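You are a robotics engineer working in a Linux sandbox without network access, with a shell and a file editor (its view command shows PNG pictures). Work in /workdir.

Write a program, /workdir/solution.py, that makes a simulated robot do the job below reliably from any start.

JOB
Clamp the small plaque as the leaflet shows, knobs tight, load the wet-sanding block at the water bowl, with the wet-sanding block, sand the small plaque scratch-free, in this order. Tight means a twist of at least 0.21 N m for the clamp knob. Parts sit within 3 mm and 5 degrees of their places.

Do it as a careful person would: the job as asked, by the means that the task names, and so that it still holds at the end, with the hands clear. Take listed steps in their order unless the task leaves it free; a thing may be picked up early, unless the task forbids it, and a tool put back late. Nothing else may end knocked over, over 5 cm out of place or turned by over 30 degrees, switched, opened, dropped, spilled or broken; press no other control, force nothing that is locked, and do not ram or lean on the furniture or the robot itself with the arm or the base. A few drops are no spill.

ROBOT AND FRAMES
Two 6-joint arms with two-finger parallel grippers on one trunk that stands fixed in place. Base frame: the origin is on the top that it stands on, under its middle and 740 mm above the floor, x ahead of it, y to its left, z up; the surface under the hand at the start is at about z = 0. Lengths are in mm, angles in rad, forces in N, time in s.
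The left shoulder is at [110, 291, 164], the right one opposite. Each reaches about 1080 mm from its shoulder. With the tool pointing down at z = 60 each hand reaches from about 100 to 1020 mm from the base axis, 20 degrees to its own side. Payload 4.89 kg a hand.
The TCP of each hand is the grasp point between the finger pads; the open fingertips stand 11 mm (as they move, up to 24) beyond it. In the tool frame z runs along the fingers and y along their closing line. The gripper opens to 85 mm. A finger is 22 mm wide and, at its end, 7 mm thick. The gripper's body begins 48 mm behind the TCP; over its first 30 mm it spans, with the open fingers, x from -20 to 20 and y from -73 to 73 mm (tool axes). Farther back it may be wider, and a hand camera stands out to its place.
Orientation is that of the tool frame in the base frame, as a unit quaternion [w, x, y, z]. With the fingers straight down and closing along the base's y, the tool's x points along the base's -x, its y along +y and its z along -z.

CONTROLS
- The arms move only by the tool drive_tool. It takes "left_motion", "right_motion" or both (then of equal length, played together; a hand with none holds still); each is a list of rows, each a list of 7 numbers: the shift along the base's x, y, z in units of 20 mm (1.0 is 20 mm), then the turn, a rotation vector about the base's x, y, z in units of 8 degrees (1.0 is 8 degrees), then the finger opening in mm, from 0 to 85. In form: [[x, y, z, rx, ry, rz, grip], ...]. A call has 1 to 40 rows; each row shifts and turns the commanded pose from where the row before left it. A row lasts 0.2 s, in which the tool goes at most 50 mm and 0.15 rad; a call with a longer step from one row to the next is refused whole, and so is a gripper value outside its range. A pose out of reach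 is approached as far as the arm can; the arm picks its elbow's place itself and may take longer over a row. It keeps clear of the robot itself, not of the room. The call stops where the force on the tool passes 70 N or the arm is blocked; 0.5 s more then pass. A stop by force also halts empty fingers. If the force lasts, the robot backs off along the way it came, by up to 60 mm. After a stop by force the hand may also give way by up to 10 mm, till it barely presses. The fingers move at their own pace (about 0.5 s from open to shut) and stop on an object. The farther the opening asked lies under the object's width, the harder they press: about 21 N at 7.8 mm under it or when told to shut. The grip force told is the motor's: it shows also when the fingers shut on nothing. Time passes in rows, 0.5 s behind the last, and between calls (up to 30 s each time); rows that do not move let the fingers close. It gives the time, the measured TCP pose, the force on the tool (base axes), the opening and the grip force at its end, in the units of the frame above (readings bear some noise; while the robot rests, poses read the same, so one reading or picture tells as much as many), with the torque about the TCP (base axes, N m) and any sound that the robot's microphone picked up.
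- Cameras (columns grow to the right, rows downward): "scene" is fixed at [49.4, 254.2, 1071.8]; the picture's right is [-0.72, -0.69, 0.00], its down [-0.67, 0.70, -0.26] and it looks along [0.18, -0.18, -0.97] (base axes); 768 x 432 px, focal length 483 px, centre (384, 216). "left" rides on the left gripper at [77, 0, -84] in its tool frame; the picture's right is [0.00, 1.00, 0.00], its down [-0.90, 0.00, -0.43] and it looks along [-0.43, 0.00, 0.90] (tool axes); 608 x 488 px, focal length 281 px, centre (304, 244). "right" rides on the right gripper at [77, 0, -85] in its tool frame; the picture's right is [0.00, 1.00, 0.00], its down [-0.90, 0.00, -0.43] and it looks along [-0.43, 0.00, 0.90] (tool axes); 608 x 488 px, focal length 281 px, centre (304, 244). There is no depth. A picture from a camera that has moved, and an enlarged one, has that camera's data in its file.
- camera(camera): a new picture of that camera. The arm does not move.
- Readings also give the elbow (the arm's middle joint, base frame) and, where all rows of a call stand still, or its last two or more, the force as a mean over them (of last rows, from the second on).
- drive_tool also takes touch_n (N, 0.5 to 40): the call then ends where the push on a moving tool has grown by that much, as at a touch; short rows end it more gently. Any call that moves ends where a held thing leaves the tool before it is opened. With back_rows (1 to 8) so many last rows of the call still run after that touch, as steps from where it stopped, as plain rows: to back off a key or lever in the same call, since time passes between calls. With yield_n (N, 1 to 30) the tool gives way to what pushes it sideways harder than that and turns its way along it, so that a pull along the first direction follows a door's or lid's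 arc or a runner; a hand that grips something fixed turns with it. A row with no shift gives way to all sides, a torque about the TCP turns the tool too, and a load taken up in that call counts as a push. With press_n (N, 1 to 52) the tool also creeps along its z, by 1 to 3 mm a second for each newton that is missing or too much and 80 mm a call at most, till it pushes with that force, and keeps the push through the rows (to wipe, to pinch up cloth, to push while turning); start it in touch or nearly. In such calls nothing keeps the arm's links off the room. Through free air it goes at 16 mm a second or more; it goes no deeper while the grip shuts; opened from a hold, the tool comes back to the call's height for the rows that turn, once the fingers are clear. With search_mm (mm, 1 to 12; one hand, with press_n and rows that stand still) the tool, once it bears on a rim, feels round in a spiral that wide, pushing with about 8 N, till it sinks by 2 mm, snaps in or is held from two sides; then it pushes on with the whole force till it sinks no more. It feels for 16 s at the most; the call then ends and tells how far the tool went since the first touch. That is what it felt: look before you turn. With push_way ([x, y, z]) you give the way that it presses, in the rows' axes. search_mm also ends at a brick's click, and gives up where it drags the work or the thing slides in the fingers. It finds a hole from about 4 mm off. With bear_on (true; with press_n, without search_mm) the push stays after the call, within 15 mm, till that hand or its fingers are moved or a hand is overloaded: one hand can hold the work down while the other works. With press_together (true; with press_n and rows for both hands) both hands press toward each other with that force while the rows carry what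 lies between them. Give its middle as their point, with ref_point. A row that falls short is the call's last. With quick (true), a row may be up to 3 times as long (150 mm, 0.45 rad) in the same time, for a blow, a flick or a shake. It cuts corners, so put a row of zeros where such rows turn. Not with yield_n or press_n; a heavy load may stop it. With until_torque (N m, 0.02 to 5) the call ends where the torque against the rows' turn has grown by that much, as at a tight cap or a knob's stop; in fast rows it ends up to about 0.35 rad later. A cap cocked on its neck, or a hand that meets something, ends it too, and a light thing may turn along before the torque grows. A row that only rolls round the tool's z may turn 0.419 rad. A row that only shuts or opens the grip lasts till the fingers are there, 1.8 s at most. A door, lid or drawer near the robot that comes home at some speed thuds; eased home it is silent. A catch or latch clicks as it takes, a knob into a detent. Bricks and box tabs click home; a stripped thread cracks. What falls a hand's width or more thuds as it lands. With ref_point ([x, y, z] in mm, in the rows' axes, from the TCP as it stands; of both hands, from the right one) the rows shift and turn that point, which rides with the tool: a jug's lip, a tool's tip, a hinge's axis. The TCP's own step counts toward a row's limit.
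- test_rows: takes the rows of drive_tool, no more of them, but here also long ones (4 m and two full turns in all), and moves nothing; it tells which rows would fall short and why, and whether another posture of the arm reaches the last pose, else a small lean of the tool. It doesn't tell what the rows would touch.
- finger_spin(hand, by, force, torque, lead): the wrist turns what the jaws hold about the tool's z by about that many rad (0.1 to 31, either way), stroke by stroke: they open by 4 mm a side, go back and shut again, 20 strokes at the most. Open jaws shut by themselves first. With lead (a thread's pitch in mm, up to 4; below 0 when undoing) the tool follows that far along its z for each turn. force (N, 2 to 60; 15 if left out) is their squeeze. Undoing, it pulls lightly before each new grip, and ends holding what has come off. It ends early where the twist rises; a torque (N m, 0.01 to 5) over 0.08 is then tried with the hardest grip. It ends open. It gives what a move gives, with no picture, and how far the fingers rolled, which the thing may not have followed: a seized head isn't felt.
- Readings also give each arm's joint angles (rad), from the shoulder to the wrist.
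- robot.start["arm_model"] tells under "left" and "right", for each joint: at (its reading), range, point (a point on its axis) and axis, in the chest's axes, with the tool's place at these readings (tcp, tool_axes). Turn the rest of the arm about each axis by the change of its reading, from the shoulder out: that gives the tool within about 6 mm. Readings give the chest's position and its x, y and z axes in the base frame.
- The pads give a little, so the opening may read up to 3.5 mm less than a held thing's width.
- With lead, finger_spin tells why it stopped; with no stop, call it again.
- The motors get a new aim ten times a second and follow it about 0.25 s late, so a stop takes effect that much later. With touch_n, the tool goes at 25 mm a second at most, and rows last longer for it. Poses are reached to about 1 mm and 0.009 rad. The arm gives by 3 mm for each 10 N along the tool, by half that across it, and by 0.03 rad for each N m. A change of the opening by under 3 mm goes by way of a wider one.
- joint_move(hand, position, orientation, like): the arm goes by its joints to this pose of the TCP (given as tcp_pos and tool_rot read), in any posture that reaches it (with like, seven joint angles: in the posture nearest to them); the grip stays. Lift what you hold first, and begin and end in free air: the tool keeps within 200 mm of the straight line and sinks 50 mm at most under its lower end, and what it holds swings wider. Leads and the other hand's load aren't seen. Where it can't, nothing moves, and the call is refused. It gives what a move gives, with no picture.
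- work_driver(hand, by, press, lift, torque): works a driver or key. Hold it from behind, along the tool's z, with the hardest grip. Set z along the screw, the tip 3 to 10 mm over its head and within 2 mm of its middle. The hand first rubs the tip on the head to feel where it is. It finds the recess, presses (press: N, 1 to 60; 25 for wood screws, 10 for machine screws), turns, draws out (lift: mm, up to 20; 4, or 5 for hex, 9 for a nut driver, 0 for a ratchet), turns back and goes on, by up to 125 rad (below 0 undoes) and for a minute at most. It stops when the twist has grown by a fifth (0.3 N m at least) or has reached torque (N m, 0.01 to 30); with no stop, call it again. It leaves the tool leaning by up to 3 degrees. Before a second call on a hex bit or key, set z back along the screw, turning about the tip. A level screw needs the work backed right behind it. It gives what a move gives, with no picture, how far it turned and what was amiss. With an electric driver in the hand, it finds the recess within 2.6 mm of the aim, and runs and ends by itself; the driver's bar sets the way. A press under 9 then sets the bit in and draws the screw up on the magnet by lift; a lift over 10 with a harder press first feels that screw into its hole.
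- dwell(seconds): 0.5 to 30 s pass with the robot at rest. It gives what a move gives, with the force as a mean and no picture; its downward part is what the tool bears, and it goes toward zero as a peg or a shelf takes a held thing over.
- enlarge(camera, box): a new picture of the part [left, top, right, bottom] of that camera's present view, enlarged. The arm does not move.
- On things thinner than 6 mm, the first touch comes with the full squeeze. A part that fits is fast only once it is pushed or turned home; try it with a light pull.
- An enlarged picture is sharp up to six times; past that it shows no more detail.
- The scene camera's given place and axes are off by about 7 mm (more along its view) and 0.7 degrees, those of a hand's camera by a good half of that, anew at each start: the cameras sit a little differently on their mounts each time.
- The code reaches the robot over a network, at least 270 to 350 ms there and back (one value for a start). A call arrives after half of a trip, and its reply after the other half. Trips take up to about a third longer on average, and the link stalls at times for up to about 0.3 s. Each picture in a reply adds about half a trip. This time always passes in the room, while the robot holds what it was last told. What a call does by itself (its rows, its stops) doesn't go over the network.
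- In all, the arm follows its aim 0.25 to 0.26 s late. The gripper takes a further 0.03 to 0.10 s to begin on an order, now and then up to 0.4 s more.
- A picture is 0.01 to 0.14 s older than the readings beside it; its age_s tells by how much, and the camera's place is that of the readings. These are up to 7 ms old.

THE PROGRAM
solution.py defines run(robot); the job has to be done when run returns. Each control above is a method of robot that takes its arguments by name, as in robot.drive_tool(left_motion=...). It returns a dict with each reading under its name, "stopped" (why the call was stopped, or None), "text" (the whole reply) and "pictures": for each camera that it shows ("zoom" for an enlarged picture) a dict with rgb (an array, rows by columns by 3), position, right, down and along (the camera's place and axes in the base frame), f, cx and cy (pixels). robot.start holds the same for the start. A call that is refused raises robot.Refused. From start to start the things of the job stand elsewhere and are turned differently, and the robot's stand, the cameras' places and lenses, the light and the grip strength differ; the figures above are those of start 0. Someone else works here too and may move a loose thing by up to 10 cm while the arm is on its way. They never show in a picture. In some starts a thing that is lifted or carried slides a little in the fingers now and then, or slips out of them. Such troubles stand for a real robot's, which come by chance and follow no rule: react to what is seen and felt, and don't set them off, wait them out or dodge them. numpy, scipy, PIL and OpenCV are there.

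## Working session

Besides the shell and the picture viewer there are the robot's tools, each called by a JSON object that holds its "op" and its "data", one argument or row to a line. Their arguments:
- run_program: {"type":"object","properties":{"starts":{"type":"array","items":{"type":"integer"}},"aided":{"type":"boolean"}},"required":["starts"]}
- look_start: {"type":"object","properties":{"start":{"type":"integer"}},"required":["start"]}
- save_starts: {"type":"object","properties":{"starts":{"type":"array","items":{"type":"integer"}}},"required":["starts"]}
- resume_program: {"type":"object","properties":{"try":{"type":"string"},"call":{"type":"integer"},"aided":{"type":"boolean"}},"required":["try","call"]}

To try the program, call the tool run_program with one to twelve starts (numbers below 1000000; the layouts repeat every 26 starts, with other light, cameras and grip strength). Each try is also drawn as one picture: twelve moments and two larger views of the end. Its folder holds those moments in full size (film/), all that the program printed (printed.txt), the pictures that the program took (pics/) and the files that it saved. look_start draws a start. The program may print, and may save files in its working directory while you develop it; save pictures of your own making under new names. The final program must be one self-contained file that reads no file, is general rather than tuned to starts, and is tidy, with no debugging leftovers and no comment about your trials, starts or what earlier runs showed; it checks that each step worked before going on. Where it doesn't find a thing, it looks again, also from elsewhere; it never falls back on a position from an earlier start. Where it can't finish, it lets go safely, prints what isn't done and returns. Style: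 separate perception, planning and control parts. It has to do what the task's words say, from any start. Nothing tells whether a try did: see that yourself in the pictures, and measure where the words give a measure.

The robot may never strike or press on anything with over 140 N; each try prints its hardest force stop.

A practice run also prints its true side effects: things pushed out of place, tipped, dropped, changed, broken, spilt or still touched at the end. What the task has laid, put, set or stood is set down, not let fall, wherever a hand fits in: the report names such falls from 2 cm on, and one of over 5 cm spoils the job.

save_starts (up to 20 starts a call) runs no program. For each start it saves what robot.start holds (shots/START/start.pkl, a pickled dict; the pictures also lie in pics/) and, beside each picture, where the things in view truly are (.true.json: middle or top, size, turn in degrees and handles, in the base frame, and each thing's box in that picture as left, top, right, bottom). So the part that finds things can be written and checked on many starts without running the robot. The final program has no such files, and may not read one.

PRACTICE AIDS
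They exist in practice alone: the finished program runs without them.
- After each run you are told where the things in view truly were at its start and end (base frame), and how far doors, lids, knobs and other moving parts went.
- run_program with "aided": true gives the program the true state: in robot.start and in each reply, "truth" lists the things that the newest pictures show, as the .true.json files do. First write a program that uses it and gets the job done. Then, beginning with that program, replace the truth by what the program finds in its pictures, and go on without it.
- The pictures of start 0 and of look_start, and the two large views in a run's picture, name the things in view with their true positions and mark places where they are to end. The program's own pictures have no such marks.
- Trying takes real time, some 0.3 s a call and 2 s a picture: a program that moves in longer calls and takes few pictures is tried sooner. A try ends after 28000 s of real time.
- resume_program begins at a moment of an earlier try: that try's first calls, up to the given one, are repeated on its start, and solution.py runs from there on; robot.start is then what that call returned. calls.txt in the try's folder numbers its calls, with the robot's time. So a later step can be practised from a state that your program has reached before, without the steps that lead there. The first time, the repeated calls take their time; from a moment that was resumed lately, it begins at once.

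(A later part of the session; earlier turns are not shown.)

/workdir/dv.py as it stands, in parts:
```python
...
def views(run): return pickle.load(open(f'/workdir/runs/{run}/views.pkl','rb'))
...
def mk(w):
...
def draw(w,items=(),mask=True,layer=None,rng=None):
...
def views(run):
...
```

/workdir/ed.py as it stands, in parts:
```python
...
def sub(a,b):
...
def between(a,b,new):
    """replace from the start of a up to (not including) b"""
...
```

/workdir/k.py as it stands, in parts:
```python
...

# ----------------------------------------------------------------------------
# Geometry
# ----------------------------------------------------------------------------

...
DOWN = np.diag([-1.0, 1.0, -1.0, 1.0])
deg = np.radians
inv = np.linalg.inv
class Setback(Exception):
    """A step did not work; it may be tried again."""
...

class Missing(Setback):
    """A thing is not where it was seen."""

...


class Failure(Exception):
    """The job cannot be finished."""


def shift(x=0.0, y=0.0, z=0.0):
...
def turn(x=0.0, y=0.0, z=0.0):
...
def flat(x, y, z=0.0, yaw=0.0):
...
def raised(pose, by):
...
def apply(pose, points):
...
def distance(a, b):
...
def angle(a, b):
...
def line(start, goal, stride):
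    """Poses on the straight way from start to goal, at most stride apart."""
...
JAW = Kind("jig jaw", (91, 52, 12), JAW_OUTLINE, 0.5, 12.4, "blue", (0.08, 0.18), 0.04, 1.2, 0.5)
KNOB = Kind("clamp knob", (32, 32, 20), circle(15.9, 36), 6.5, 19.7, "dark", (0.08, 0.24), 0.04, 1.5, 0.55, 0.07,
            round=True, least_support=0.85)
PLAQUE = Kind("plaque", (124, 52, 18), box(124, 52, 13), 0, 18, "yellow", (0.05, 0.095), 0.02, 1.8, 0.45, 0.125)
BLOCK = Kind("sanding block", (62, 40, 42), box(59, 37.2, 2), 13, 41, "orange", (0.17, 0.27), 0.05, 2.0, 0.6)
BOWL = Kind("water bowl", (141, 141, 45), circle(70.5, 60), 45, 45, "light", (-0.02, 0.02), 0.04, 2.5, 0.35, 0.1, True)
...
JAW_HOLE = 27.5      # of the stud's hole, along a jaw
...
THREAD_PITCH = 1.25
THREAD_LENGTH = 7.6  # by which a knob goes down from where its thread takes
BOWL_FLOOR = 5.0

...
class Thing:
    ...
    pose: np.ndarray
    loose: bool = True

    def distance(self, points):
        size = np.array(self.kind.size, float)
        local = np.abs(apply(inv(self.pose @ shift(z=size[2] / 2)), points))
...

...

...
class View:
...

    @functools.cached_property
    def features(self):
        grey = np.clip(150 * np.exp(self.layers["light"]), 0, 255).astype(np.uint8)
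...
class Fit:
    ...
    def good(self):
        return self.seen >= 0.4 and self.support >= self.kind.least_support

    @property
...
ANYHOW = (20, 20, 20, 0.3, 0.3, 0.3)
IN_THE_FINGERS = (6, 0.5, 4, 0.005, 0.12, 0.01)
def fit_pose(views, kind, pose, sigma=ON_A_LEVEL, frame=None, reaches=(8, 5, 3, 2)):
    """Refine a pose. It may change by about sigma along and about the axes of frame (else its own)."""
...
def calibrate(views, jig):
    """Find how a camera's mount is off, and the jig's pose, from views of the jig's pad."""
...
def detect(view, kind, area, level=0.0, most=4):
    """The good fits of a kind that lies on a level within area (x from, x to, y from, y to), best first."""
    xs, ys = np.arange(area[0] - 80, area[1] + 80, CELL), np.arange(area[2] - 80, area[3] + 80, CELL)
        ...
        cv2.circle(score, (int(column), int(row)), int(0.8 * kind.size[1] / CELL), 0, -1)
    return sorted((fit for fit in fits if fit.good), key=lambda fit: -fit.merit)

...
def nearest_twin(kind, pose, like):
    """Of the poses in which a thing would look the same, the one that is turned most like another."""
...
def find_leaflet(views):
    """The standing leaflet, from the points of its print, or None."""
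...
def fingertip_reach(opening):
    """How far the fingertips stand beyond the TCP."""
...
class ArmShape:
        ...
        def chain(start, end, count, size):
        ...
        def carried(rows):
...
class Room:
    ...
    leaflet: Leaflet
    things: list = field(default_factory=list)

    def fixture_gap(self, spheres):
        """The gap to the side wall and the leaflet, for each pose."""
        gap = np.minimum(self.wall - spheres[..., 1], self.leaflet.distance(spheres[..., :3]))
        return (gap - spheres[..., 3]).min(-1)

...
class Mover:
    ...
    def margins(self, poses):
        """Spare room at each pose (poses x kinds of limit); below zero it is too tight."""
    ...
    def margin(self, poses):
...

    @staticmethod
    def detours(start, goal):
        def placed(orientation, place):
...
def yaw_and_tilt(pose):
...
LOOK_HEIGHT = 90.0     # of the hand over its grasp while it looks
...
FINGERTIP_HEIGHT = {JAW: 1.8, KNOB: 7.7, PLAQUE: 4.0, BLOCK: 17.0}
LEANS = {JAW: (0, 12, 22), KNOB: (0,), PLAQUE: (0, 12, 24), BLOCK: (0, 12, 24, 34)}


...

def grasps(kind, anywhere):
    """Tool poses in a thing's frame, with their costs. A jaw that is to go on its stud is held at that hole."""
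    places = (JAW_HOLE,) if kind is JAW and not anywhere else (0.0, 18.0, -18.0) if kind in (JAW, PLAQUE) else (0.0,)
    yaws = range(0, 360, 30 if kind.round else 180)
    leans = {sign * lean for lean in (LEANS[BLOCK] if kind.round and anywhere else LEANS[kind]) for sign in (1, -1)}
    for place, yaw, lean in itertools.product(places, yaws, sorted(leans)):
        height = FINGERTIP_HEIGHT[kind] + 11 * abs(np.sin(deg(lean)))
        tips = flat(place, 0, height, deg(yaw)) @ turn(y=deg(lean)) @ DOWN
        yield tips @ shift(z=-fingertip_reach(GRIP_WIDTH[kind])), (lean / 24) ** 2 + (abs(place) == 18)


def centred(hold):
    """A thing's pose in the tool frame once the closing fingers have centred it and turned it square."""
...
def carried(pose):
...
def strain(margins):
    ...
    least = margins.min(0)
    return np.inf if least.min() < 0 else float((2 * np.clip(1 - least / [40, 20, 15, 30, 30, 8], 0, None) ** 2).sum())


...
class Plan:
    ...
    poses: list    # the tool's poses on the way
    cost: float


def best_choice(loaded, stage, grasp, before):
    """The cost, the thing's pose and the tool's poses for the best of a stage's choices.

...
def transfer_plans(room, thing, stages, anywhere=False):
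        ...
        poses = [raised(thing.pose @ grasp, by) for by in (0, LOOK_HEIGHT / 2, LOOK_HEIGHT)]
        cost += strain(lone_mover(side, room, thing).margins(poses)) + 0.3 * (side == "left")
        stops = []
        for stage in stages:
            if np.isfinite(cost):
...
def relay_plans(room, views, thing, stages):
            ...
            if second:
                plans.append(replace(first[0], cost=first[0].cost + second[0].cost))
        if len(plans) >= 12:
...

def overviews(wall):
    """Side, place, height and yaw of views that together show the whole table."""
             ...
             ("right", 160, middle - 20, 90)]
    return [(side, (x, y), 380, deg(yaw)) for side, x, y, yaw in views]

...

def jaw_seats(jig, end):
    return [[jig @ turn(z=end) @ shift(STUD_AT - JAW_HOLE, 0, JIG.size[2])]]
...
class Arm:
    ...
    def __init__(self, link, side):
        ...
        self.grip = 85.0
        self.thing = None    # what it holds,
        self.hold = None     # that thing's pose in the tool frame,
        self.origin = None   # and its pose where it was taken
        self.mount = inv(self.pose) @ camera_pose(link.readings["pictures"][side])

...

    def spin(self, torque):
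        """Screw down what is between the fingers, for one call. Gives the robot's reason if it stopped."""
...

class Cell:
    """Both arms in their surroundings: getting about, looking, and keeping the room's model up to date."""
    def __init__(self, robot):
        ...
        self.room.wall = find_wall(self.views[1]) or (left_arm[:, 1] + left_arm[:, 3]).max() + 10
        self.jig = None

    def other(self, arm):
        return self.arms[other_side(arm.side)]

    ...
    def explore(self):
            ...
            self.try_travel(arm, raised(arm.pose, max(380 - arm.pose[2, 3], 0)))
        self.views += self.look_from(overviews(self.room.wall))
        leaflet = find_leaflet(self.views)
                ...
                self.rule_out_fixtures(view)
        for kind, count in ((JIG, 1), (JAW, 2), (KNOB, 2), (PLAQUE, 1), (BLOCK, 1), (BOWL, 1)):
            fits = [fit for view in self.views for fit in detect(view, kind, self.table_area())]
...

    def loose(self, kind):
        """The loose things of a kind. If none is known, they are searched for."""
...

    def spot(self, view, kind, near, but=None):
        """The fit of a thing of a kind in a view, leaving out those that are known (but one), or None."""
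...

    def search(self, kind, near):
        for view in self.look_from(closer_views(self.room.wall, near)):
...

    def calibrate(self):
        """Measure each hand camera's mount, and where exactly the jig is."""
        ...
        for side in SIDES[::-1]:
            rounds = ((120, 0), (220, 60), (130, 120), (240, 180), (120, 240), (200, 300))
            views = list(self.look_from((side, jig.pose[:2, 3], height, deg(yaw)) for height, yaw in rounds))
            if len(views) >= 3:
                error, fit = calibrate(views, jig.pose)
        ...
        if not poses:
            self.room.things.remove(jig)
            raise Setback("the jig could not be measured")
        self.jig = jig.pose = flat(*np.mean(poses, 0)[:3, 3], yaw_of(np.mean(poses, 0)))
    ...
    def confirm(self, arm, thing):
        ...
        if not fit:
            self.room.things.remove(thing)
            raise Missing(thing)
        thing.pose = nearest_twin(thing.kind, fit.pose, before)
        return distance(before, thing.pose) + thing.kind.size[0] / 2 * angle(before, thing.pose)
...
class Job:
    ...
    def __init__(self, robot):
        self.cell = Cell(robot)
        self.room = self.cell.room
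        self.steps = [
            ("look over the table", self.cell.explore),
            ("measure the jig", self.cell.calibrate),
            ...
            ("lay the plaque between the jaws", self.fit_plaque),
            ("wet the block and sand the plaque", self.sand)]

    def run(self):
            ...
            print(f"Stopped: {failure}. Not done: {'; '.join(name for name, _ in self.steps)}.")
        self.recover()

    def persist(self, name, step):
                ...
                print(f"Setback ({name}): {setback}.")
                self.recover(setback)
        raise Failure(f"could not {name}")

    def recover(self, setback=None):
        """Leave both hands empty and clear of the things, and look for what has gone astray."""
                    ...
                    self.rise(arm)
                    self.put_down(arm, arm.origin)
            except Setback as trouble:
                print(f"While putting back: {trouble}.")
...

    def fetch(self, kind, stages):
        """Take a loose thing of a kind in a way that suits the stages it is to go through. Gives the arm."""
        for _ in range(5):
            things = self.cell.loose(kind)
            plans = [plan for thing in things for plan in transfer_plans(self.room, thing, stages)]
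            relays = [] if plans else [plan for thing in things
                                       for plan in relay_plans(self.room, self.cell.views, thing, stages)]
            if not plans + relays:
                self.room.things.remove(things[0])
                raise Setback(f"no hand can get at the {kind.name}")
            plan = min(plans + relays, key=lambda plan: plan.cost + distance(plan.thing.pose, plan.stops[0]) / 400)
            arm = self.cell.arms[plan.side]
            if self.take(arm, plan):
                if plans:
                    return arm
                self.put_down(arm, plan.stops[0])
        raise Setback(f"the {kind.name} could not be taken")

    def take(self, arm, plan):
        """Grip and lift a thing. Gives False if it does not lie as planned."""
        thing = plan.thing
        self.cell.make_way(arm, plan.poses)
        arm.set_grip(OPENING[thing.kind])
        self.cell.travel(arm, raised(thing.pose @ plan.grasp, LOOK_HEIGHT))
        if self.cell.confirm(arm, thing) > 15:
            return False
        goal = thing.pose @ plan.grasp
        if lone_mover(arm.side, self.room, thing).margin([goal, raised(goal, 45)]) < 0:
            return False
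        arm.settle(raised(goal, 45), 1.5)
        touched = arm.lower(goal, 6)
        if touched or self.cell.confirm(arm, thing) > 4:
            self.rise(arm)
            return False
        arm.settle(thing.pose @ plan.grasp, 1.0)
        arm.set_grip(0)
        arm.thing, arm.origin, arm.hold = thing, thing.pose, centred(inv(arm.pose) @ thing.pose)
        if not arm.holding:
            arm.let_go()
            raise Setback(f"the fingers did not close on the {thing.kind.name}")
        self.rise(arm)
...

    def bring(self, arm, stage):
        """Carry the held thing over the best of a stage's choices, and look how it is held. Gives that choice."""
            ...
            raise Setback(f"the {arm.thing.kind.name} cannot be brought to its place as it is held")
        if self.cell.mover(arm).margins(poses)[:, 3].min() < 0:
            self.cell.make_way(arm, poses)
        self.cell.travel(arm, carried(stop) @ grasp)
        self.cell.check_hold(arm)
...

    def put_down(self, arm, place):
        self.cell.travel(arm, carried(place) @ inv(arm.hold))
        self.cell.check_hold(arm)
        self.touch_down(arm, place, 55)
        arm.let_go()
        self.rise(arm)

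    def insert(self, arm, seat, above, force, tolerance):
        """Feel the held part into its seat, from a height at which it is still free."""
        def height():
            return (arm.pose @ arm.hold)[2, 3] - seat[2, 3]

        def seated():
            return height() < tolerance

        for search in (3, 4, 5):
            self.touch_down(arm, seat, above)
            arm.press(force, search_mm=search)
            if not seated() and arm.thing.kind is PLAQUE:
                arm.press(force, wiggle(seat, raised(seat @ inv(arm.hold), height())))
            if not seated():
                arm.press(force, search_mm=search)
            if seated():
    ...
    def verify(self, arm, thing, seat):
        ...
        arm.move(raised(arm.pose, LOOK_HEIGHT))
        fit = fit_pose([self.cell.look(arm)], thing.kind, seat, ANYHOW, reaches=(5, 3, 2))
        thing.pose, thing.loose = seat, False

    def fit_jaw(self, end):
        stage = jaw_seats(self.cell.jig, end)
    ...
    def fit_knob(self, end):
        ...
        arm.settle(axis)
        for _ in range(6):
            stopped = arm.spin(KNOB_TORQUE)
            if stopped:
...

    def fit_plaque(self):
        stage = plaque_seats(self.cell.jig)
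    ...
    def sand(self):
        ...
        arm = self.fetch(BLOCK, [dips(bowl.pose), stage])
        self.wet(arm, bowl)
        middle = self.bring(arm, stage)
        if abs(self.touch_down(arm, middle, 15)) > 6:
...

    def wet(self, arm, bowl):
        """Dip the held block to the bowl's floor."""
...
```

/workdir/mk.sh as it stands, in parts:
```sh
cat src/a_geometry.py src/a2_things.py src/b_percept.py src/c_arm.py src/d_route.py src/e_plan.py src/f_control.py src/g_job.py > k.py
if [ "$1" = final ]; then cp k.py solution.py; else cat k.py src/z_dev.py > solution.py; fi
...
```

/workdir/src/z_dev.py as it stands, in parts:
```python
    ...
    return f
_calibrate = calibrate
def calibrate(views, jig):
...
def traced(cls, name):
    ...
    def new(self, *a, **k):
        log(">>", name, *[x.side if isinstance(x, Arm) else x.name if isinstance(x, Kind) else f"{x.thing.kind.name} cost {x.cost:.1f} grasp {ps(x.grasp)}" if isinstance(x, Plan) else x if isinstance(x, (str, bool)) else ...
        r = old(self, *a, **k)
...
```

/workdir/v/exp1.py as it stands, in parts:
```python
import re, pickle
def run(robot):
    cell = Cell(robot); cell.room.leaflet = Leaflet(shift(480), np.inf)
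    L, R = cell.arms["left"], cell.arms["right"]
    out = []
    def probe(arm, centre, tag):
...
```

```bash
cd /workdir && cat > t22.py <<'EOF'
from dv import *
for run in sorted(glob.glob('runs/019_*')):
    V=views(run[5:]); s=run[9:]+' '
    for w in V:
        if w['by']!='verify' : continue
        J=w['jig']; v=mk(w)
        tool=w['tool']
        cands=[(JAW,jaw_seats(J,e)[0][0]) for e in (0,np.pi)]+[(KNOB,knob_seats(J,e)[0][0]) for e in (0,np.pi)]+[(PLAQUE,plaque_seats(J)[0][0])]
        nfixed=sum(not l for n,p,l in w['things'])-1
        kind,seat=cands[nfixed]
        f=fit_pose([v],kind,seat,reaches=(5,3,2))
        s+=f"| {kind.name[-4:]} d{distance(f.pose,seat):.1f} a{np.degrees(angle(f.pose,seat)):.1f} {f.seen:.2f} {f.support:.2f}"
    print(s)
EOF
python t22.py
```

```text
start0 |  jaw d0.8 a0.2 1.00 1.00|  jaw d1.4 a0.4 1.00 1.00| knob d0.6 a2.4 1.00 1.00| knob d0.5 a4.7 1.00 1.00| aque d0.6 a0.3 1.00 1.00
start1 |  jaw d0.8 a0.1 1.00 1.00|  jaw d0.8 a1.2 1.00 0.99| knob d0.2 a7.0 1.00 1.00| knob d0.8 a2.8 1.00 1.00| aque d1.1 a1.7 1.00 0.96
start11 |  jaw d0.6 a0.0 1.00 1.00|  jaw d0.8 a0.8 1.00 1.00| knob d0.6 a1.9 1.00 1.00| knob d0.7 a1.8 1.00 1.00| aque d2.1 a1.1 1.00 0.93
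start15 |  jaw d1.3 a0.6 1.00 0.99|  jaw d1.2 a1.2 1.00 1.00| knob d0.3 a15.9 1.00 0.81| knob d1.4 a10.0 1.00 0.97
start2 |  jaw d0.7 a0.4 1.00 1.00|  jaw d1.0 a0.7 1.00 1.00| knob d0.8 a2.1 1.00 0.94| knob d0.3 a1.2 1.00 0.89| aque d0.4 a0.4 1.00 1.00
start24 |  jaw d0.4 a0.1 1.00 1.00|  jaw d0.8 a0.9 1.00 1.00| knob d1.4 a4.5 1.00 0.97| knob d1.8 a5.5 1.00 1.00| aque d1.0 a0.5 1.00 1.00
start3 |  jaw d0.6 a0.0 1.00 1.00|  jaw d0.9 a0.8 1.00 1.00| knob d0.8 a1.3 1.00 0.94| knob d0.6 a7.0 1.00 1.00| aque d0.7 a0.5 1.00 1.00
start7 |  jaw d1.5 a1.3 1.00 1.00|  jaw d0.9 a0.0 1.00 0.99| knob d0.8 a3.7 1.00 0.92| knob d0.6 a2.2 1.00 0.97| aque d1.2 a0.3 1.00 1.00
```

```bash
cd /workdir && cat > e1.py <<'EOF'
from ed import *
# geometry helpers go to the geometry part
s=open('src/a2_things.py').read(); i=s.index('\n\n# ------')
open('src/a_geometry.py','a').write(s[:i]); open('src/a2_things.py','w').write(s[i:])

sub('''        return self.seen >= 0.4 and self.support >= self.kind.least_support
''','''        return self.seen >= 0.3 and self.support >= 0.7

    @property
    def sure(self):
        return self.seen >= 0.4 and self.support >= self.kind.least_support
''')
sub('sorted((fit for fit in fits if fit.good), key','sorted((fit for fit in fits if fit.sure), key')
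sub('"""The good fits of a kind','"""The sure fits of a kind')
sub('''    things: list = field(default_factory=list)
''','''    things: list = field(default_factory=list)
    tried: list = field(default_factory=list)    # side and tool pose of each grasp that was attempted

    def tries_at(self, side, pose):
        return sum(s == side and distance(p, pose) < 10 and angle(p, pose) < 0.15 for s, p in self.tried)
''')
between('def grasps(kind, anywhere)','def centred(','''def grasps(kind, anywhere):
    """Tool poses in a thing's frame, with their costs: those fit for its work, or all that can shift it."""
    places, leans = (SHIFTING_PLACES[kind], SHIFTING_LEANS) if anywhere else (PLACES[kind], LEANS[kind])
    for place, yaw, lean in itertools.product(places, range(0, 360, 30 if kind.round else 180), leans):
        height = FINGERTIP_HEIGHT[kind] + 11 * abs(np.sin(deg(lean)))
        tips = flat(place, 0, height, deg(yaw)) @ turn(y=deg(lean)) @ DOWN
        off_centre = abs(place) / 18 if len(places) > 1 else 0
        yield tips @ shift(z=-fingertip_reach(GRIP_WIDTH[kind])), (lean / 24) ** 2 + off_centre


''')
sub('''LEANS = {JAW: (0, 12, 22), KNOB: (0,), PLAQUE: (0, 12, 24), BLOCK: (0, 12, 24, 34)}
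''','''PLACES = {JAW: (JAW_HOLE,), KNOB: (0,), PLAQUE: (0, 18, -18), BLOCK: (0,)}    # of the grasp along a thing
SHIFTING_PLACES = {JAW: (0, 15, -15, 30, -30), KNOB: (0,), PLAQUE: (0, 20, -20, 40, -40), BLOCK: (0, 15, -15)}
SHIFTING_LEANS = (0, 12, -12, 24, -24, 34, -34)                                # of the tool, in degrees
LEANS = {JAW: (0, 12, -12, 22, -22), KNOB: (0,), PLAQUE: SHIFTING_LEANS[:5], BLOCK: SHIFTING_LEANS}
''')
sub('''    return np.inf if least.min() < 0 else float((2 * np.clip(1 - least / [40, 20, 15, 30, 30, 8], 0, None) ** 2).sum())
''','''    want = np.clip(1 - least / [40, 20, 25, 35, 30, 8], 0, None)
    return np.inf if least.min() < 0 else float(want ** 2 @ [2, 2, 4, 14, 2, 2])
''')
sub('''+ 0.3 * (side == "left")
''','''+ 0.3 * (side == "left")
        cost += 2 * room.tries_at(side, poses[0])
''')
sub('''    cost: float


def best_choice''','''    cost: float
    relay: bool = False    # whether it only sets the thing down where it is easier to take


def best_choice''')
sub('replace(first[0], cost=first[0].cost + second[0].cost))','replace(first[0], cost=first[0].cost + second[0].cost + 1, relay=True))')
sub('''@functools.cache
def resting_poses''','''def best_plan(room, views, things, stages):
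    """The best way to get one of some things through stages, or None."""
    plans = [plan for thing in things for plan in transfer_plans(room, thing, stages)]
    if all(plan.cost > 4 for plan in plans):
        plans += [plan for thing in things for plan in relay_plans(room, views, thing, stages)]
    return min(plans, key=lambda plan: plan.cost + distance(plan.thing.pose, plan.stops[0]) / 400, default=None)


@functools.cache
def resting_poses''')
sub('''def jaw_seats(''','''def calibration_views(side, jig):
    """The like for views of the jig's pad from all round, from near and far, and from beside it."""
    for height, yaw, aside in ((130, 0, 80), (130, 0, -80), (220, 60, 0), (130, 120, 0), (200, 180, 100),
                               (200, 180, -100), (130, 260, 0)):
        yield side, apply(flat(*jig[:3, 3], deg(yaw)), [0, aside, 0])[:2], height, deg(yaw)


def jaw_seats(''')
between('''            rounds = ((120, 0)''','''            if len(views) >= 3''','''            views = list(self.look_from(calibration_views(side, jig.pose)))
''')
between('''        self.views += self.look_from(overviews(self.room.wall))''','''        for kind, count in''','''        for slant in (0, -30, 30):
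            self.views += self.look_from(overviews(self.room.wall, slant))
            leaflet = find_leaflet(self.views)
            if leaflet:
                self.room.leaflet = leaflet
                for view in self.views:
                    self.rule_out_fixtures(view)
                break
''')
sub('def overviews(wall):','def overviews(wall, slant):')
sub('(side, (x, y), 380, deg(yaw))','(side, (x, y), 380, deg(yaw + slant))')
between('''    def spin(self, torque):''','''class Cell:''','''    def spin(self, way, **options):
        """Screw what is between the fingers down (way 1) or off (-1). Gives why it stopped and how far it turned."""
        stopped, rolled = None, 0.0
        while not stopped and rolled < 1.5 * THREAD_ANGLE:
            reply = self.link.call("finger_spin", hand=self.side, by=way * 19, lead=way * THREAD_PITCH, **options)
            stopped, rolled = reply["stopped"], rolled + max(abs(reply["fingers rolled"]), 1.0)
        self.grip = self.width
        return stopped or "", rolled


''')
sub('''BOWL_FLOOR = 5.0''','''THREAD_ANGLE = 2 * np.pi * THREAD_LENGTH / THREAD_PITCH
BOWL_FLOOR = 5.0''')
between('''    def fetch(self, kind, stages):''','''    def bring(self''','''    def fetch(self, kind, stages):
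        """Take a loose thing of a kind in a way that suits the stages it is to go through. Gives the arm."""
        for _ in range(8):
            things = self.cell.loose(kind)
            plan = best_plan(self.room, self.cell.views, things, stages)
            if plan is None:
                self.room.things.remove(things[0])
                raise Setback(f"no hand can get at the {kind.name}")
            arm = self.cell.arms[plan.side]
            if self.take(arm, plan):
                if not plan.relay:
                    return arm
                self.put_down(arm, plan.stops[0])
        raise Setback(f"the {kind.name} could not be taken")

    def take(self, arm, plan):
        """Grip and lift a thing. Gives False if it does not lie as planned or cannot be reached that way."""
        thing = plan.thing
        self.room.tried.append((arm.side, thing.pose @ plan.grasp))
        self.cell.make_way(arm, plan.poses)
        arm.set_grip(OPENING[thing.kind])
        self.cell.travel(arm, raised(thing.pose @ plan.grasp, LOOK_HEIGHT))
        if self.cell.confirm(arm, thing) > 15:
            return False
        goal = thing.pose @ plan.grasp
        if lone_mover(arm.side, self.room, thing).margin([goal, raised(goal, 45)]) < 0:
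            return False
        if not arm.can_follow(line(arm.pose, goal, 12)):
            return False
        arm.settle(raised(goal, 45), 1.5)
        touched = arm.lower(goal, 6)
        if touched or self.cell.confirm(arm, thing) > 4:
            self.rise(arm)
            return False
        arm.settle(thing.pose @ plan.grasp, 1.0)
        arm.set_grip(0)
        arm.thing, arm.origin, arm.hold = thing, thing.pose, centred(inv(arm.pose) @ thing.pose)
        if not arm.holding:
            arm.let_go()
            raise Setback(f"the fingers did not close on the {thing.kind.name}")
        self.rise(arm)
        return True

''')
between('''        fit = fit_pose([self.cell.look(arm)], thing.kind, seat, ANYHOW''','''    def fit_jaw''','''        view = self.cell.look(arm)
        fit = fit_pose([view], thing.kind, seat, reaches=(5, 3, 2))
        if not fit.good or distance(fit.pose, seat) > 4 or angle(fit.pose, seat) > deg(4):
            thing.pose = fit_pose([view], thing.kind, seat, ANYHOW).pose
            raise Setback(f"the {thing.kind.name} does not sit in its place")
        thing.pose, thing.loose = seat, False

''')
between('''        for _ in range(6):
            stopped = arm.spin''','''    def fit_plaque''','''        stopped, rolled = arm.spin(1, torque=KNOB_TORQUE)
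        if "rose to the torque" not in stopped or rolled < 0.7 * THREAD_ANGLE:
            arm.spin(-1)
            arm.thing, arm.grip = knob, 0.0
            raise Setback("the knob did not run down its thread till tight")
        knob.pose, knob.loose = seat, False
        self.rise(arm)

''')
between('''        self.put_down(arm, arm.origin)
        views = list''','''    def wet(self''','''        self.put_down(arm, self.block_home)
        views = list(self.cell.look_from((arm.side, self.cell.jig[:2, 3], 150, deg(yaw)) for yaw in (0, 180)))
        if not views or haze_share(views, plaque_seats(self.cell.jig)[0][0]) > 0.01:
            raise Setback("the plaque does not look clear all over")

''')
sub('''        self.wet(arm, bowl)
''','''        if self.block_home is None:
            self.block_home = arm.origin
        self.wet(arm, bowl)
''')
sub('''        self.room = self.cell.room
''','''        self.room = self.cell.room
        self.block_home = None
''')
sub('''_calibrate = calibrate''','''_haze = haze_share
def haze_share(views, pose):
    h = _haze(views, pose); log("  haze", h); return h
_calibrate = calibrate''')
sub('''cost {x.cost:.1f} grasp''','''cost {x.cost:.1f}{' RELAY' * x.relay} grasp''')
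EOF
python e1.py; sh mk.sh; cat > t11.py <<'EOF'
from layouts import *
import k,time,sys
k.bare_table=lambda *a:True
def pr(p): return f"{p.side[0]}{p.cost:.1f}"
for s in (map(int,sys.argv[1:]) if sys.argv[1:] else range(26)):
    room,jig=layout(s); t0=time.time(); out=[]
    def of(kind): return [t for t in room.things if t.kind is kind and t.loose]
    def do(th,stages,tag):
        P=best_plan(room,[],[th],stages)
        if not P: out.append(tag+':NONE'); return
        if not P.relay: out.append(tag+':'+pr(P)); return P
        th.pose=P.stops[0]; Q=best_plan(room,[],[th],stages)
        out.append(f"{tag}:relay({pr(P)} {P.grasp[0,3]:.0f} {th.pose[:2,3].round()})>{pr(Q)}"); return Q
    for kind,seats in((JAW,jaw_seats),(KNOB,knob_seats)):
        for th,end in zip(sorted(of(kind),key=lambda t:-t.pose[1,3]),(0,np.pi)):
            p=do(th,[seats(jig,end)],kind.name[-4:])
            th.pose=seats(jig,end)[0][0]; th.loose=False
    for th in of(PLAQUE):
        do(th,[plaque_seats(jig)],'plaq'); th.pose=plaque_seats(jig)[0][0]; th.loose=False
    b=of(BLOCK)[0]
    p=do(b,[dips(of(BOWL)[0].pose),sanding_poses(jig)],'block')
    print(s,f'{time.time()-t0:.0f}s',*out,'lean',round(np.degrees(np.linalg.norm(yaw_and_tilt(p.grasp)[1]))) if p else '')
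EOF
python t11.py
```

```text
0 2s  jaw:r0.2  jaw:r0.3 knob:r0.0 knob:r0.0 plaq:r0.1 block:r1.3 lean 24
1 2s  jaw:r0.2  jaw:r0.0 knob:r0.0 knob:r0.0 plaq:r0.2 block:r0.8 lean 12
2 2s  jaw:r0.2  jaw:r0.2 knob:r0.2 knob:r0.0 plaq:r0.0 block:r0.3 lean 12
3 2s  jaw:r0.1  jaw:r0.6 knob:r0.0 knob:r0.0 plaq:r0.3 block:r0.4 lean 12
4 2s  jaw:r0.1  jaw:r0.3 knob:r0.0 knob:r0.0 plaq:r3.7 block:r0.6 lean 12
5 2s  jaw:r0.0  jaw:r0.2 knob:r0.0 knob:r0.0 plaq:r0.1 block:r0.3 lean 12
6 2s  jaw:r0.2  jaw:r0.0 knob:r0.0 knob:r0.0 block:r0.4 lean 12
7 2s  jaw:r0.4  jaw:r0.1 knob:r0.6 knob:r0.0 plaq:l0.7 block:l1.0 lean 12
8 2s  jaw:r0.2  jaw:r0.2 knob:r0.0 knob:r0.0 plaq:r3.0 block:r0.6 lean 12
9 2s  jaw:r0.0  jaw:r0.0 knob:r0.0 knob:r0.0 plaq:r0.2 block:r0.3 lean 12
10 2s  jaw:r0.0  jaw:r0.3 knob:r0.0 knob:r0.0 plaq:r1.2 block:l0.6 lean 12
11 2s  jaw:l2.1  jaw:r0.1 knob:l0.7 knob:r0.6 plaq:l1.8 block:l0.7 lean 12
12 2s  jaw:r0.5  jaw:r0.3 knob:r0.0 knob:r0.0 plaq:r0.2 block:r0.3 lean 12
13 2s  jaw:r0.3  jaw:r0.1 knob:r0.6 knob:r0.0 plaq:l0.7 block:l1.5 lean 12
14 2s  jaw:r0.0  jaw:r0.1 knob:r0.0 knob:r0.0 plaq:r0.1 block:r0.5 lean 12
15 15s  jaw:r0.5  jaw:r0.3 knob:r0.0 knob:r0.0 plaq:relay(r6.1 44 [ 160. -140.])>r0.0 block:r0.4 lean 12
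16 2s  jaw:r0.2 knob:r0.0 knob:r0.0 plaq:r0.1 block:r1.3 lean 24
17 2s  jaw:r0.1  jaw:r0.3 knob:r0.0 knob:r0.0 plaq:r0.3 block:r1.1 lean 24
18 2s  jaw:r0.1  jaw:r0.1 knob:r0.0 knob:r0.0 plaq:r0.1 block:r0.4 lean 12
19 2s  jaw:r0.3  jaw:r0.0 knob:r0.0 knob:r0.0 plaq:r0.1 block:r0.4 lean 12
20 2s  jaw:r0.2  jaw:r0.3 knob:r0.0 knob:r0.0 plaq:r0.2 block:l0.6 lean 12
21 2s  jaw:r0.3  jaw:r0.0 knob:r0.0 knob:r0.0 plaq:r0.1 block:r1.1 lean 12
22 2s  jaw:r0.2  jaw:r0.0 knob:r0.0 knob:r0.0 plaq:r1.9 block:r0.3 lean 12
23 3s  jaw:r0.3  jaw:r0.1 knob:r0.0 knob:r0.0 plaq:r0.1 block:r0.3 lean 12
24 20s  jaw:r1.5  jaw:r0.2 knob:l0.8 knob:r0.0 plaq:l4.2 block:l2.7 lean 12
25 2s  jaw:r0.5  jaw:r0.2 knob:r0.6 knob:r0.0 plaq:l0.7 block:l1.0 lean 12
```

```bash
cd /workdir && cat > e2.py <<'EOF'
from ed import *
sub('''    loose: bool = True

    def distance''','''    loose: bool = True
    home: np.ndarray = None    # where it lay when it was first gripped

    def distance''')
sub('''        self.thing = None    # what it holds,
        self.hold = None     # that thing's pose in the tool frame,
        self.origin = None   # and its pose where it was taken
''','''        self.thing = None    # what it holds,
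        self.hold = None     # and that thing's pose in the tool frame
''')
sub('''        arm.thing, arm.origin, arm.hold = thing, thing.pose, centred(inv(arm.pose) @ thing.pose)
''','''        arm.thing, arm.hold = thing, centred(inv(arm.pose) @ thing.pose)
        if thing.home is None:
            thing.home = thing.pose
''')
sub('''        if self.block_home is None:
            self.block_home = arm.origin
''','')
sub('''        self.block_home = None
''','')
sub('self.put_down(arm, self.block_home)','self.put_aside(arm)')
sub('''            arm.thing, arm.grip = knob, 0.0
''','''            arm.thing = knob
            if arm.holding:
                arm.set_grip(0)
''')
between('''    def recover(self''','''    @staticmethod
    def rise''','''    def recover(self):
        """Leave both hands empty and clear of the things."""
        for arm in self.cell.arms.values():
            try:
                if arm.holding:
                    self.put_aside(arm)
            except Setback as trouble:
                print(f"While setting down: {trouble}.")
            if arm.thing and not arm.holding:
                self.cell.lose(arm.thing)
                arm.thing = None
            try:
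                self.rise(arm)
            except Setback as trouble:
                print(f"While drawing back: {trouble}.")

''')
sub('self.recover(setback)','self.recover()')
between('''class Missing(Setback):''','''class Failure''','')
sub('''            self.room.things.remove(thing)
            raise Missing(thing)
''','''            self.lose(thing)
            raise Setback(f"the {thing.kind.name} is no longer where it was")
''')
sub('''        self.jig = None

    def other''','''        self.jig = None
        self.lost = []

    def other''')
between('''    def loose(self, kind):''','''    def spot(''','''    def lose(self, thing):
        self.room.things.remove(thing)
        self.lost.append(thing)

    def loose(self, kind):
        """The loose things of a kind. What is lost is searched for first."""
        if not any(thing.kind is kind and thing.loose for thing in self.room.things + self.lost):
            self.lost.append(Thing(kind, flat(280, self.room.wall - 450)))
        while self.lost:
            self.search(self.lost[0])
            self.room.things.append(self.lost.pop(0))
        return [thing for thing in self.room.things if thing.kind is kind and thing.loose]

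''')
between('''    def search(self, kind, near):''','''    def calibrate(self)''','''    def search(self, thing):
        """Find a thing's pose anew, beginning where it was last known to be."""
        near = thing.pose[:2, 3]
        for view in self.look_from(closer_views(self.room.wall, near)):
            self.views.append(view)
            fit = self.spot(view, thing.kind, near)
            if fit:
                thing.pose = nearest_twin(thing.kind, fit.pose, thing.pose)
                return
        raise Failure(f"no {thing.kind.name} was found")

''')
sub('''            self.room.things.remove(jig)
''','''            self.lose(jig)
''')
sub('''                self.room.things.remove(things[0])
''','''                self.cell.lose(things[0])
''')
between('''    def put_down(self, arm, place):''','''    def insert(''','''    def put_down(self, arm, place):
        self.bring(arm, [[place]])
        if self.touch_down(arm, place, 55) > 8:
            raise Setback(f"something is in the way of the {arm.thing.kind.name}")
        arm.let_go()
        self.rise(arm)

    def put_aside(self, arm):
        """Set the held thing down where it first lay, or else on a free spot."""
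        thing = arm.thing
        spare = free_spots(self.room, self.cell.views, thing, arm.pose[:3, 3])
        for places in itertools.chain([[thing.home]], itertools.islice(spare, 0, 100, 10)):
            try:
                self.rise(arm)
                return self.put_down(arm, self.choose(arm, [[place] for place in places])[0])
            except Setback:
                if not arm.holding:
                    raise
        arm.lower(raised(arm.pose, -250), 3)
        arm.let_go()

''')
between('''    def bring(self, arm, stage):''','''        if self.cell.mover(arm).margins(poses)''','''    def choose(self, arm, stage):
        """The best of a stage's choices for the thing as it is held, and the tool's poses there."""
        grasp = inv(arm.hold)
        cost, stop, poses = best_choice(lone_mover(arm.side, self.room, arm.thing, grasp), stage, grasp, arm.pose)
        if not np.isfinite(cost):
            raise Setback(f"the {arm.thing.kind.name} cannot be brought to its place as it is held")
        return stop, poses

    def bring(self, arm, stage):
        """Carry the held thing over the best of a stage's choices, and look how it is held. Gives that choice."""
        stop, poses = self.choose(arm, stage)
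''')
sub('self.cell.travel(arm, carried(stop) @ grasp)','self.cell.travel(arm, carried(stop) @ inv(arm.hold))')
sub('''("wet the block and sand the plaque", self.sand)]''','''("wet the block and sand the plaque", self.sand),
            ("put the block back", self.return_block)]''')
sub('''

def run(robot):
    Job(robot).run()''','''
    def return_block(self):
        block = self.cell.loose(BLOCK)[0]
        if distance(block.pose, block.home) > 15 or angle(block.pose, block.home) > deg(12):
            self.put_down(self.fetch(BLOCK, [[[block.home]]]), block.home)


def run(robot):
    Job(robot).run()''')
EOF
python e2.py; sh mk.sh; grep -n "origin\|Missing" src/*.py
```

```text
(no output)
```

{"op": "run_program", "data": {
  "starts": [41,30,34,50,31,32,35,36,38,39,40,42],
  "aided": true
}}

```text
start 41: the program ran to its end; ended at 1044 s after 277 calls; force stops 0; side effects: none; picture: runs/022_start41/film.png
truly, at the start (base frame, mm): small plaque middle [36.0, 285.0, 9.0], turned -178.0 degrees; jig jaw middle [71.0, -121.0, 6.0], turned -152.0 degrees; jig jaw middle [60.0, 116.0, 6.0], turned -150.0 degrees; clamp knob middle [340.0, -111.0, 10.0], turned 65.0 degrees; clamp knob middle [289.0, -173.0, 10.0], turned -41.0 degrees; wet-sanding block middle [302.0, 199.0, 21.0], turned 20.0 degrees; water bowl middle [312.0, 461.0, 22.0], turned 54.0 degrees; sanding leaflet middle [507.0, 33.0, 133.0], turned -89.0 degrees
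truly, at the end (base frame, mm): small plaque middle [196.0, 104.0, 25.0], turned 89.0 degrees; jig jaw middle [195.0, 8.0, 22.0], turned -90.0 degrees; jig jaw middle [195.0, 201.0, 22.0], turned 91.0 degrees; clamp knob middle [195.0, 229.0, 38.0], turned 53.0 degrees; clamp knob middle [195.0, -19.0, 38.0], turned -63.0 degrees; wet-sanding block middle [301.0, 199.0, 21.0], turned 20.0 degrees; water bowl middle [312.0, 461.0, 22.0], turned 54.0 degrees; sanding leaflet middle [507.0, 33.0, 133.0], turned -89.0 degrees; orange t-shirt middle [253.0, -317.0, 31.0]
calls 277 cpu 94

start 30: the program ran to its end; ended at 911 s after 253 calls; force stops 0; side effects: none; picture: runs/022_start30/film.png
truly, at the start (base frame, mm): small plaque middle [300.0, 300.0, 9.0], turned -15.0 degrees; jig jaw middle [436.0, 44.0, 6.0], turned 119.0 degrees; jig jaw middle [128.0, 61.0, 6.0], turned 31.0 degrees; clamp knob middle [321.0, -105.0, 10.0], turned 74.0 degrees; clamp knob middle [415.0, -165.0, 10.0], turned 163.0 degrees; wet-sanding block middle [450.0, 333.0, 21.0], turned -42.0 degrees; water bowl middle [290.0, 453.0, 22.0], turned 59.0 degrees; sanding leaflet middle [613.0, 118.0, 133.0], turned -89.0 degrees; orange t-shirt middle [354.0, -317.0, 31.0]
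truly, at the end (base frame, mm): small plaque middle [296.0, 106.0, 25.0], turned -89.0 degrees; jig jaw middle [296.0, 9.0, 22.0], turned -89.0 degrees; jig jaw middle [294.0, 202.0, 22.0], turned 90.0 degrees; clamp knob middle [295.0, 229.0, 38.0], turned 59.0 degrees; clamp knob middle [295.0, -19.0, 38.0], turned 149.0 degrees; water bowl middle [290.0, 453.0, 22.0], turned 59.0 degrees; sanding leaflet middle [613.0, 118.0, 133.0], turned -89.0 degrees; orange t-shirt middle [354.0, -317.0, 31.0]
calls 253 cpu 75

start 34: the program ran to its end; ended at 1521 s after 466 calls; force stops 0; side effects: none; picture: runs/022_start34/film.png
truly, at the start (base frame, mm): small plaque middle [212.0, 335.0, 9.0], turned 33.0 degrees; jig jaw middle [443.0, 191.0, 6.0], turned -166.0 degrees; jig jaw middle [383.0, -49.0, 6.0], turned 0.0 degrees; clamp knob middle [417.0, 23.0, 10.0], turned -124.0 degrees; clamp knob middle [439.0, -143.0, 10.0], turned 150.0 degrees; wet-sanding block middle [446.0, 318.0, 21.0], turned -75.0 degrees; water bowl middle [240.0, 491.0, 22.0], turned -168.0 degrees; sanding leaflet middle [622.0, 144.0, 133.0], turned -88.0 degrees; orange t-shirt middle [353.0, -267.0, 31.0]
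truly, at the end (base frame, mm): small plaque middle [295.0, 158.0, 32.0], turned 89.0 degrees; jig jaw middle [295.0, 252.0, 22.0], turned 90.0 degrees; jig jaw middle [294.0, 59.0, 22.0], turned -90.0 degrees; clamp knob middle [295.0, 279.0, 38.0], turned -146.0 degrees; clamp knob middle [295.0, 31.0, 38.0], turned 127.0 degrees; wet-sanding block middle [447.0, 318.0, 21.0], turned -75.0 degrees; water bowl middle [240.0, 491.0, 22.0], turned -168.0 degrees; sanding leaflet middle [622.0, 144.0, 133.0], turned -88.0 degrees; orange t-shirt middle [353.0, -267.0, 31.0]
[231] Setback (wet the block and sand the plaque): the block does not meet the plaque's top.
[270] Setback (wet the block and sand the plaque): the block does not meet the plaque's top.
[306] Setback (wet the block and sand the plaque): the block does not meet the plaque's top.
[345] Setback (wet the block and sand the plaque): the block does not meet the plaque's top.
[386] Setback (wet the block and sand the plaque): the block does not meet the plaque's top.
[421] Setback (wet the block and sand the plaque): the block does not meet the plaque's top.
[456] Setback (wet the block and sand the plaque): the block does not meet the plaque's top.
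[466] Stopped: could not wet the block and sand the plaque. Not done: wet the block and sand the plaque; put the block back.
calls 466 cpu 91

start 50: the simulator could not run this start; take another

start 31: the simulator could not run this start; take another

start 32: the program ran to its end; ended at 940 s after 252 calls; force stops 0; side effects: none; picture: runs/022_start32/film.png
truly, at the start (base frame, mm): small plaque middle [102.0, 278.0, 9.0], turned -1.0 degrees; jig jaw middle [121.0, 62.0, 6.0], turned -165.0 degrees; jig jaw middle [278.0, -142.0, 6.0], turned -102.0 degrees; clamp knob middle [453.0, -4.0, 10.0], turned 129.0 degrees; clamp knob middle [444.0, -191.0, 10.0], turned -115.0 degrees; wet-sanding block middle [462.0, 265.0, 21.0], turned -52.0 degrees; water bowl middle [409.0, 433.0, 22.0], turned 61.0 degrees; sanding leaflet middle [609.0, -4.0, 133.0], turned -92.0 degrees; orange t-shirt middle [353.0, -317.0, 31.0]
truly, at the end (base frame, mm): small plaque middle [296.0, 104.0, 25.0], turned -89.0 degrees; jig jaw middle [295.0, 201.0, 22.0], turned 89.0 degrees; jig jaw middle [295.0, 8.0, 22.0], turned -92.0 degrees; clamp knob middle [295.0, 229.0, 38.0], turned 109.0 degrees; clamp knob middle [295.0, -19.0, 38.0], turned -142.0 degrees; wet-sanding block middle [462.0, 265.0, 21.0], turned -51.0 degrees; water bowl middle [409.0, 433.0, 22.0], turned 61.0 degrees; sanding leaflet middle [609.0, -4.0, 133.0], turned -92.0 degrees; orange t-shirt middle [353.0, -317.0, 31.0]
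calls 252 cpu 74

start 35: the simulator could not run this start; take another

start 36: the program ran to its end; ended at 926 s after 245 calls; force stops 0; side effects: none; picture: runs/022_start36/film.png
truly, at the start (base frame, mm): small plaque middle [355.0, 409.0, 9.0], turned -2.0 degrees; jig jaw middle [164.0, 208.0, 6.0], turned 86.0 degrees; jig jaw middle [69.0, 123.0, 6.0], turned 120.0 degrees; clamp knob middle [434.0, 148.0, 10.0], turned 19.0 degrees; clamp knob middle [359.0, -34.0, 10.0], turned 98.0 degrees; wet-sanding block middle [418.0, 284.0, 21.0], turned -156.0 degrees; water bowl middle [253.0, 550.0, 22.0], turned 88.0 degrees; sanding leaflet middle [606.0, 175.0, 133.0], turned -92.0 degrees; orange t-shirt middle [353.0, -217.0, 31.0]
truly, at the end (base frame, mm): small plaque middle [294.0, 205.0, 25.0], turned -90.0 degrees; jig jaw middle [295.0, 301.0, 22.0], turned 89.0 degrees; jig jaw middle [294.0, 109.0, 22.0], turned -90.0 degrees; clamp knob middle [295.0, 329.0, 38.0], turned 3.0 degrees; clamp knob middle [295.0, 81.0, 38.0], turned 54.0 degrees; wet-sanding block middle [419.0, 284.0, 21.0], turned -157.0 degrees; water bowl middle [253.0, 550.0, 22.0], turned 88.0 degrees; sanding leaflet middle [606.0, 175.0, 133.0], turned -92.0 degrees; orange t-shirt middle [353.0, -217.0, 31.0]
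calls 245 cpu 75

start 38: the simulator could not run this start; take another

start 39: the program ran to its end; ended at 949 s after 256 calls; force stops 0; side effects: none; picture: runs/022_start39/film.png
truly, at the start (base frame, mm): small plaque middle [311.0, 537.0, 9.0], turned -32.0 degrees; jig jaw middle [421.0, 240.0, 6.0], turned 103.0 degrees; clamp knob middle [393.0, 121.0, 10.0], turned 146.0 degrees; clamp knob middle [507.0, 126.0, 10.0], turned 17.0 degrees; wet-sanding block middle [415.0, 407.0, 21.0], turned 163.0 degrees; water bowl middle [111.0, 667.0, 22.0], turned 121.0 degrees; orange t-shirt middle [353.0, -117.0, 31.0]
truly, at the end (base frame, mm): small plaque middle [295.0, 304.0, 25.0], turned -90.0 degrees; jig jaw middle [295.0, 208.0, 22.0], turned -90.0 degrees; jig jaw middle [295.0, 401.0, 22.0], turned 91.0 degrees; clamp knob middle [295.0, 429.0, 38.0], turned 136.0 degrees; clamp knob middle [295.0, 181.0, 38.0], turned -20.0 degrees; wet-sanding block middle [414.0, 408.0, 21.0], turned 164.0 degrees; water bowl middle [111.0, 667.0, 22.0], turned 121.0 degrees; sanding leaflet middle [611.0, 411.0, 133.0], turned -87.0 degrees; orange t-shirt middle [353.0, -117.0, 31.0]
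calls 256 cpu 73

start 40: the simulator could not run this start; take another

start 42: the program ran to its end; ended at 920 s after 251 calls; force stops 0; side effects: none; picture: runs/022_start42/film.png
truly, at the start (base frame, mm): small plaque middle [235.0, 358.0, 9.0], turned -173.0 degrees; jig jaw middle [208.0, -134.0, 6.0], turned -121.0 degrees; jig jaw middle [123.0, 64.0, 6.0], turned -30.0 degrees; clamp knob middle [425.0, -26.0, 10.0], turned -23.0 degrees; clamp knob middle [418.0, -139.0, 10.0], turned 107.0 degrees; wet-sanding block middle [433.0, 100.0, 21.0], turned -61.0 degrees; water bowl middle [333.0, 495.0, 22.0], turned -85.0 degrees; sanding leaflet middle [610.0, 215.0, 133.0], turned -85.0 degrees
truly, at the end (base frame, mm): small plaque middle [296.0, 106.0, 25.0], turned -90.0 degrees; jig jaw middle [295.0, 9.0, 22.0], turned -92.0 degrees; jig jaw middle [295.0, 202.0, 22.0], turned 90.0 degrees; clamp knob middle [295.0, 229.0, 38.0], turned -60.0 degrees; clamp knob middle [295.0, -19.0, 38.0], turned 77.0 degrees; wet-sanding block middle [434.0, 100.0, 21.0], turned -61.0 degrees; water bowl middle [333.0, 495.0, 22.0], turned -85.0 degrees; sanding leaflet middle [610.0, 215.0, 133.0], turned -85.0 degrees; orange t-shirt middle [353.0, -317.0, 31.0]
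calls 251 cpu 72
```

```bash
cd /workdir && ls runs/022_start{50,31,35,38,40} 2>&1 | head -20; free -g | head -2; nproc; grep -n "persist lay" -A48 runs/022_start34/log.txt | cut -c1-250 | tail -34; grep -h haze runs/022*/log.txt
```

```text
runs/022_start31:
pics
printed.txt
solution.py

runs/022_start35:
pics
printed.txt
solution.py

runs/022_start38:
pics
printed.txt
solution.py

runs/022_start40:
pics
printed.txt
solution.py

               total        used        free      shared  buff/cache   available
Mem:               3           0           3           0           0           3
2
195-187 t744 drive r 7  (200.3,327.7,98.5|-147.1|0.0,-12.1) f [-0.6, 1.0, -1.0] w 52.2 
196->> bring right 
197-189 t756 drive r 40  (292.8,143.5,99.0|-82.1|-0.2,-12.0) f [0.8, -0.2, -1.1] w 52.2 
198-190 t757 drive r 1  (295.4,140.4,98.7|-89.7|-0.1,-12.1) f [-0.5, 0.1, -1.3] w 52.2 
199-191 camera right
200-  fit check_hold plaque (295.3,155.0,71.8|90.3|0.1,0.0) -> (295.2,152.1,70.4|90.5|0.2,-0.6) seen 0.69 sup 0.85 true [295.0, 154.0, 81.0] 90.0 0 mid [295.2 152.   79.4]
201->> insert right    
202-192 t762 drive r 4  (294.5,143.7,62.3|-90.1|0.3,-12.6) f [0.5, 0.0, -0.9] w 52.2 
203-193 t764 drive r 1  (295.3,144.0,62.9|-90.1|0.3,-12.6) f [-0.1, -0.2, -1.3] w 52.2 
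204-194 t766 drive r 11 {'touch_n': 3} (294.6,143.8,55.5|-90.0|0.2,-12.4) f [0.8, -0.6, 0.0] w 52.2 stopped in row 5 (right hand): the force on the tool changed by as much as was asked
205-195 t770 drive r 3 {'press_n': 8, 'search_mm': 3} (295.8,143.6,47.6|-89.7|-0.0,-10.6) f [1.7, 0.3, 0.4] w 52.2 the right tool went since the first touch: [1.1, -0.4, -7.2] | stopped in row 3 (right hand): it sank and bears again, or is held from 
206-196 t778 drive r 30 {'press_n': 8} (294.6,143.5,47.2|-90.4|0.1,-12.6) f [-1.9, -3.0, 6.5] w 52.2 
207-197 t781 drive r 1  (294.3,143.6,47.2|-90.3|0.0,-12.5) f [-0.1, 0.1, -0.9] w 70.3 
208-198 t784 drive r 8  (294.9,143.6,135.8|-90.3|0.0,-12.5) f [-0.4, 0.0, -0.7] w 70.3 
209-199 camera right
210-  fit verify plaque (295.0,155.1,16.4|90.2|0.0,0.0) -> (294.7,157.1,16.4|89.4|0.0,0.0) seen 1.00 sup 0.90 true [295.0, 157.0, 32.0] 90.0 6 mid [294.7 157.1  25.4]
211->> persist wet the block and sand the plaque 
212->> take right sanding block cost 0.5 grasp (-4.7,0.0,41.3|0.0|0.0,-12.0)
213->> make_way right 
214-200 t789 drive r 1  (295.0,143.7,135.5|-90.3|0.0,-12.5) f [-0.4, -0.4, 0.4] w 58.3 
215-202 t798 drive r 27  (440.8,313.6,128.3|105.9|0.3,-12.3) f [-0.1, 0.6, 0.5] w 58.3 
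216-203 camera right
217-  fit confirm sanding block (438.9,319.6,0.0|105.7|0.0,0.0) -> (446.7,316.6,0.0|105.7|0.0,0.0) seen 1.00 sup 1.00 true [446.0, 318.0, 21.0] -75.0 0 mid [446.7 316.6  21. ]
218-205 t804 drive r 4  (447.2,312.2,87.6|105.5|-0.3,-11.9) f [0.1, 0.3, 0.1] w 58.3 
219-206 t809 drive r 19 {'touch_n': 6} (448.0,312.0,41.2|105.4|0.1,-11.9) f [-1.0, 1.0, 0.7] w 58.3 
220-207 camera right
221-  fit confirm sanding block (446.7,316.6,0.0|105.7|0.0,0.0) -> (446.8,317.0,0.0|105.6|0.0,0.0) seen 1.00 sup 1.00 true [446.0, 318.0, 21.0] -75.0 0 mid [446.8 317.   21. ]
222-208 t813 drive r 1  (448.0,312.5,41.2|105.9|0.2,-11.9) f [-0.2, 0.0, 0.1] w 58.3 
223-209 t815 drive r 1  (448.1,312.5,41.5|105.9|0.2,-11.9) f [-0.2, 0.1, 0.6] w 38.1 
224-210 t818 drive r 6  (448.7,314.8,112.0|105.9|0.2,-11.9) f [0.7, 0.0, -0.5] w 38.1 
225->> bring right 
226-212 t822 drive r 9  (237.1,485.2,115.9|80.2|0.1,-12.2) f [0.5, -0.2, -0.8] w 38.1 
227-213 camera right
228-  fit check_hold sanding block (237.9,490.0,74.4|80.2|0.1,-0.3) -> (238.5,491.9,73.3|80.0|0.1,-2.5) seen 0.46 sup 1.00 true [238.0, 491.0, 95.0] -100.0 0 mid [238.4 491.   94.3]
  haze 0.0
  haze 0.0
  haze 0.0
  haze 0.0
  haze 0.0
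  haze 0.0
```

```bash
cd /workdir && for s in 31 35 38 40; do echo $s $(ls runs/022_start$s/pics | wc -l) $(ls -t runs/022_start$s/pics | head -1) $(stat -c %y runs/022_start$s/pics | cut -c12-19) $(cat runs/022_start$s/printed.txt); done; ls runs/022_start42/pics | wc -l; stat -c '%y %n' runs/022*/log.txt | cut -c12-19,36-; dmesg 2>/dev/null | tail -3; cat /sys/fs/cgroup/memory.events /sys/fs/cgroup/memory.peak 2>/dev/null; df -h /workdir | tail -1; du -sh runs
cat > t23.py <<'EOF'
from dv import *
V=views('022_start34'); ims=[]
for w in V:
    if w['n'] in (191,199):
        v=mk(w)
        if w['n']==191:
            p=w['tool']@w['hold']; f=fit_pose([v],PLAQUE,p,IN_THE_FINGERS,w['tool']).pose
        else: f=fit_pose([v],PLAQUE,plaque_seats(w['jig'])[0][0],reaches=(5,3,2)).pose
        ims.append(draw(w,[(PLAQUE,f)],mask=False))
cv2.imwrite('v/a.png',np.hstack(ims))
EOF
python t23.py
```

```text
31 44 000_left.json 18:22:44
35 46 000_left.json 18:22:44
38 46 000_left.json 18:22:38
40 42 000_left.json 18:22:44
100
18:46:03 runs/022_start30/log.txt
18:46:45 runs/022_start32/log.txt
19:00:18 runs/022_start34/log.txt
18:47:06 runs/022_start36/log.txt
18:47:58 runs/022_start39/log.txt
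18:50:29 runs/022_start41/log.txt
18:47:19 runs/022_start42/log.txt
/dev/vda        252G  2.6G   79G   4% /
1.2G	runs
```

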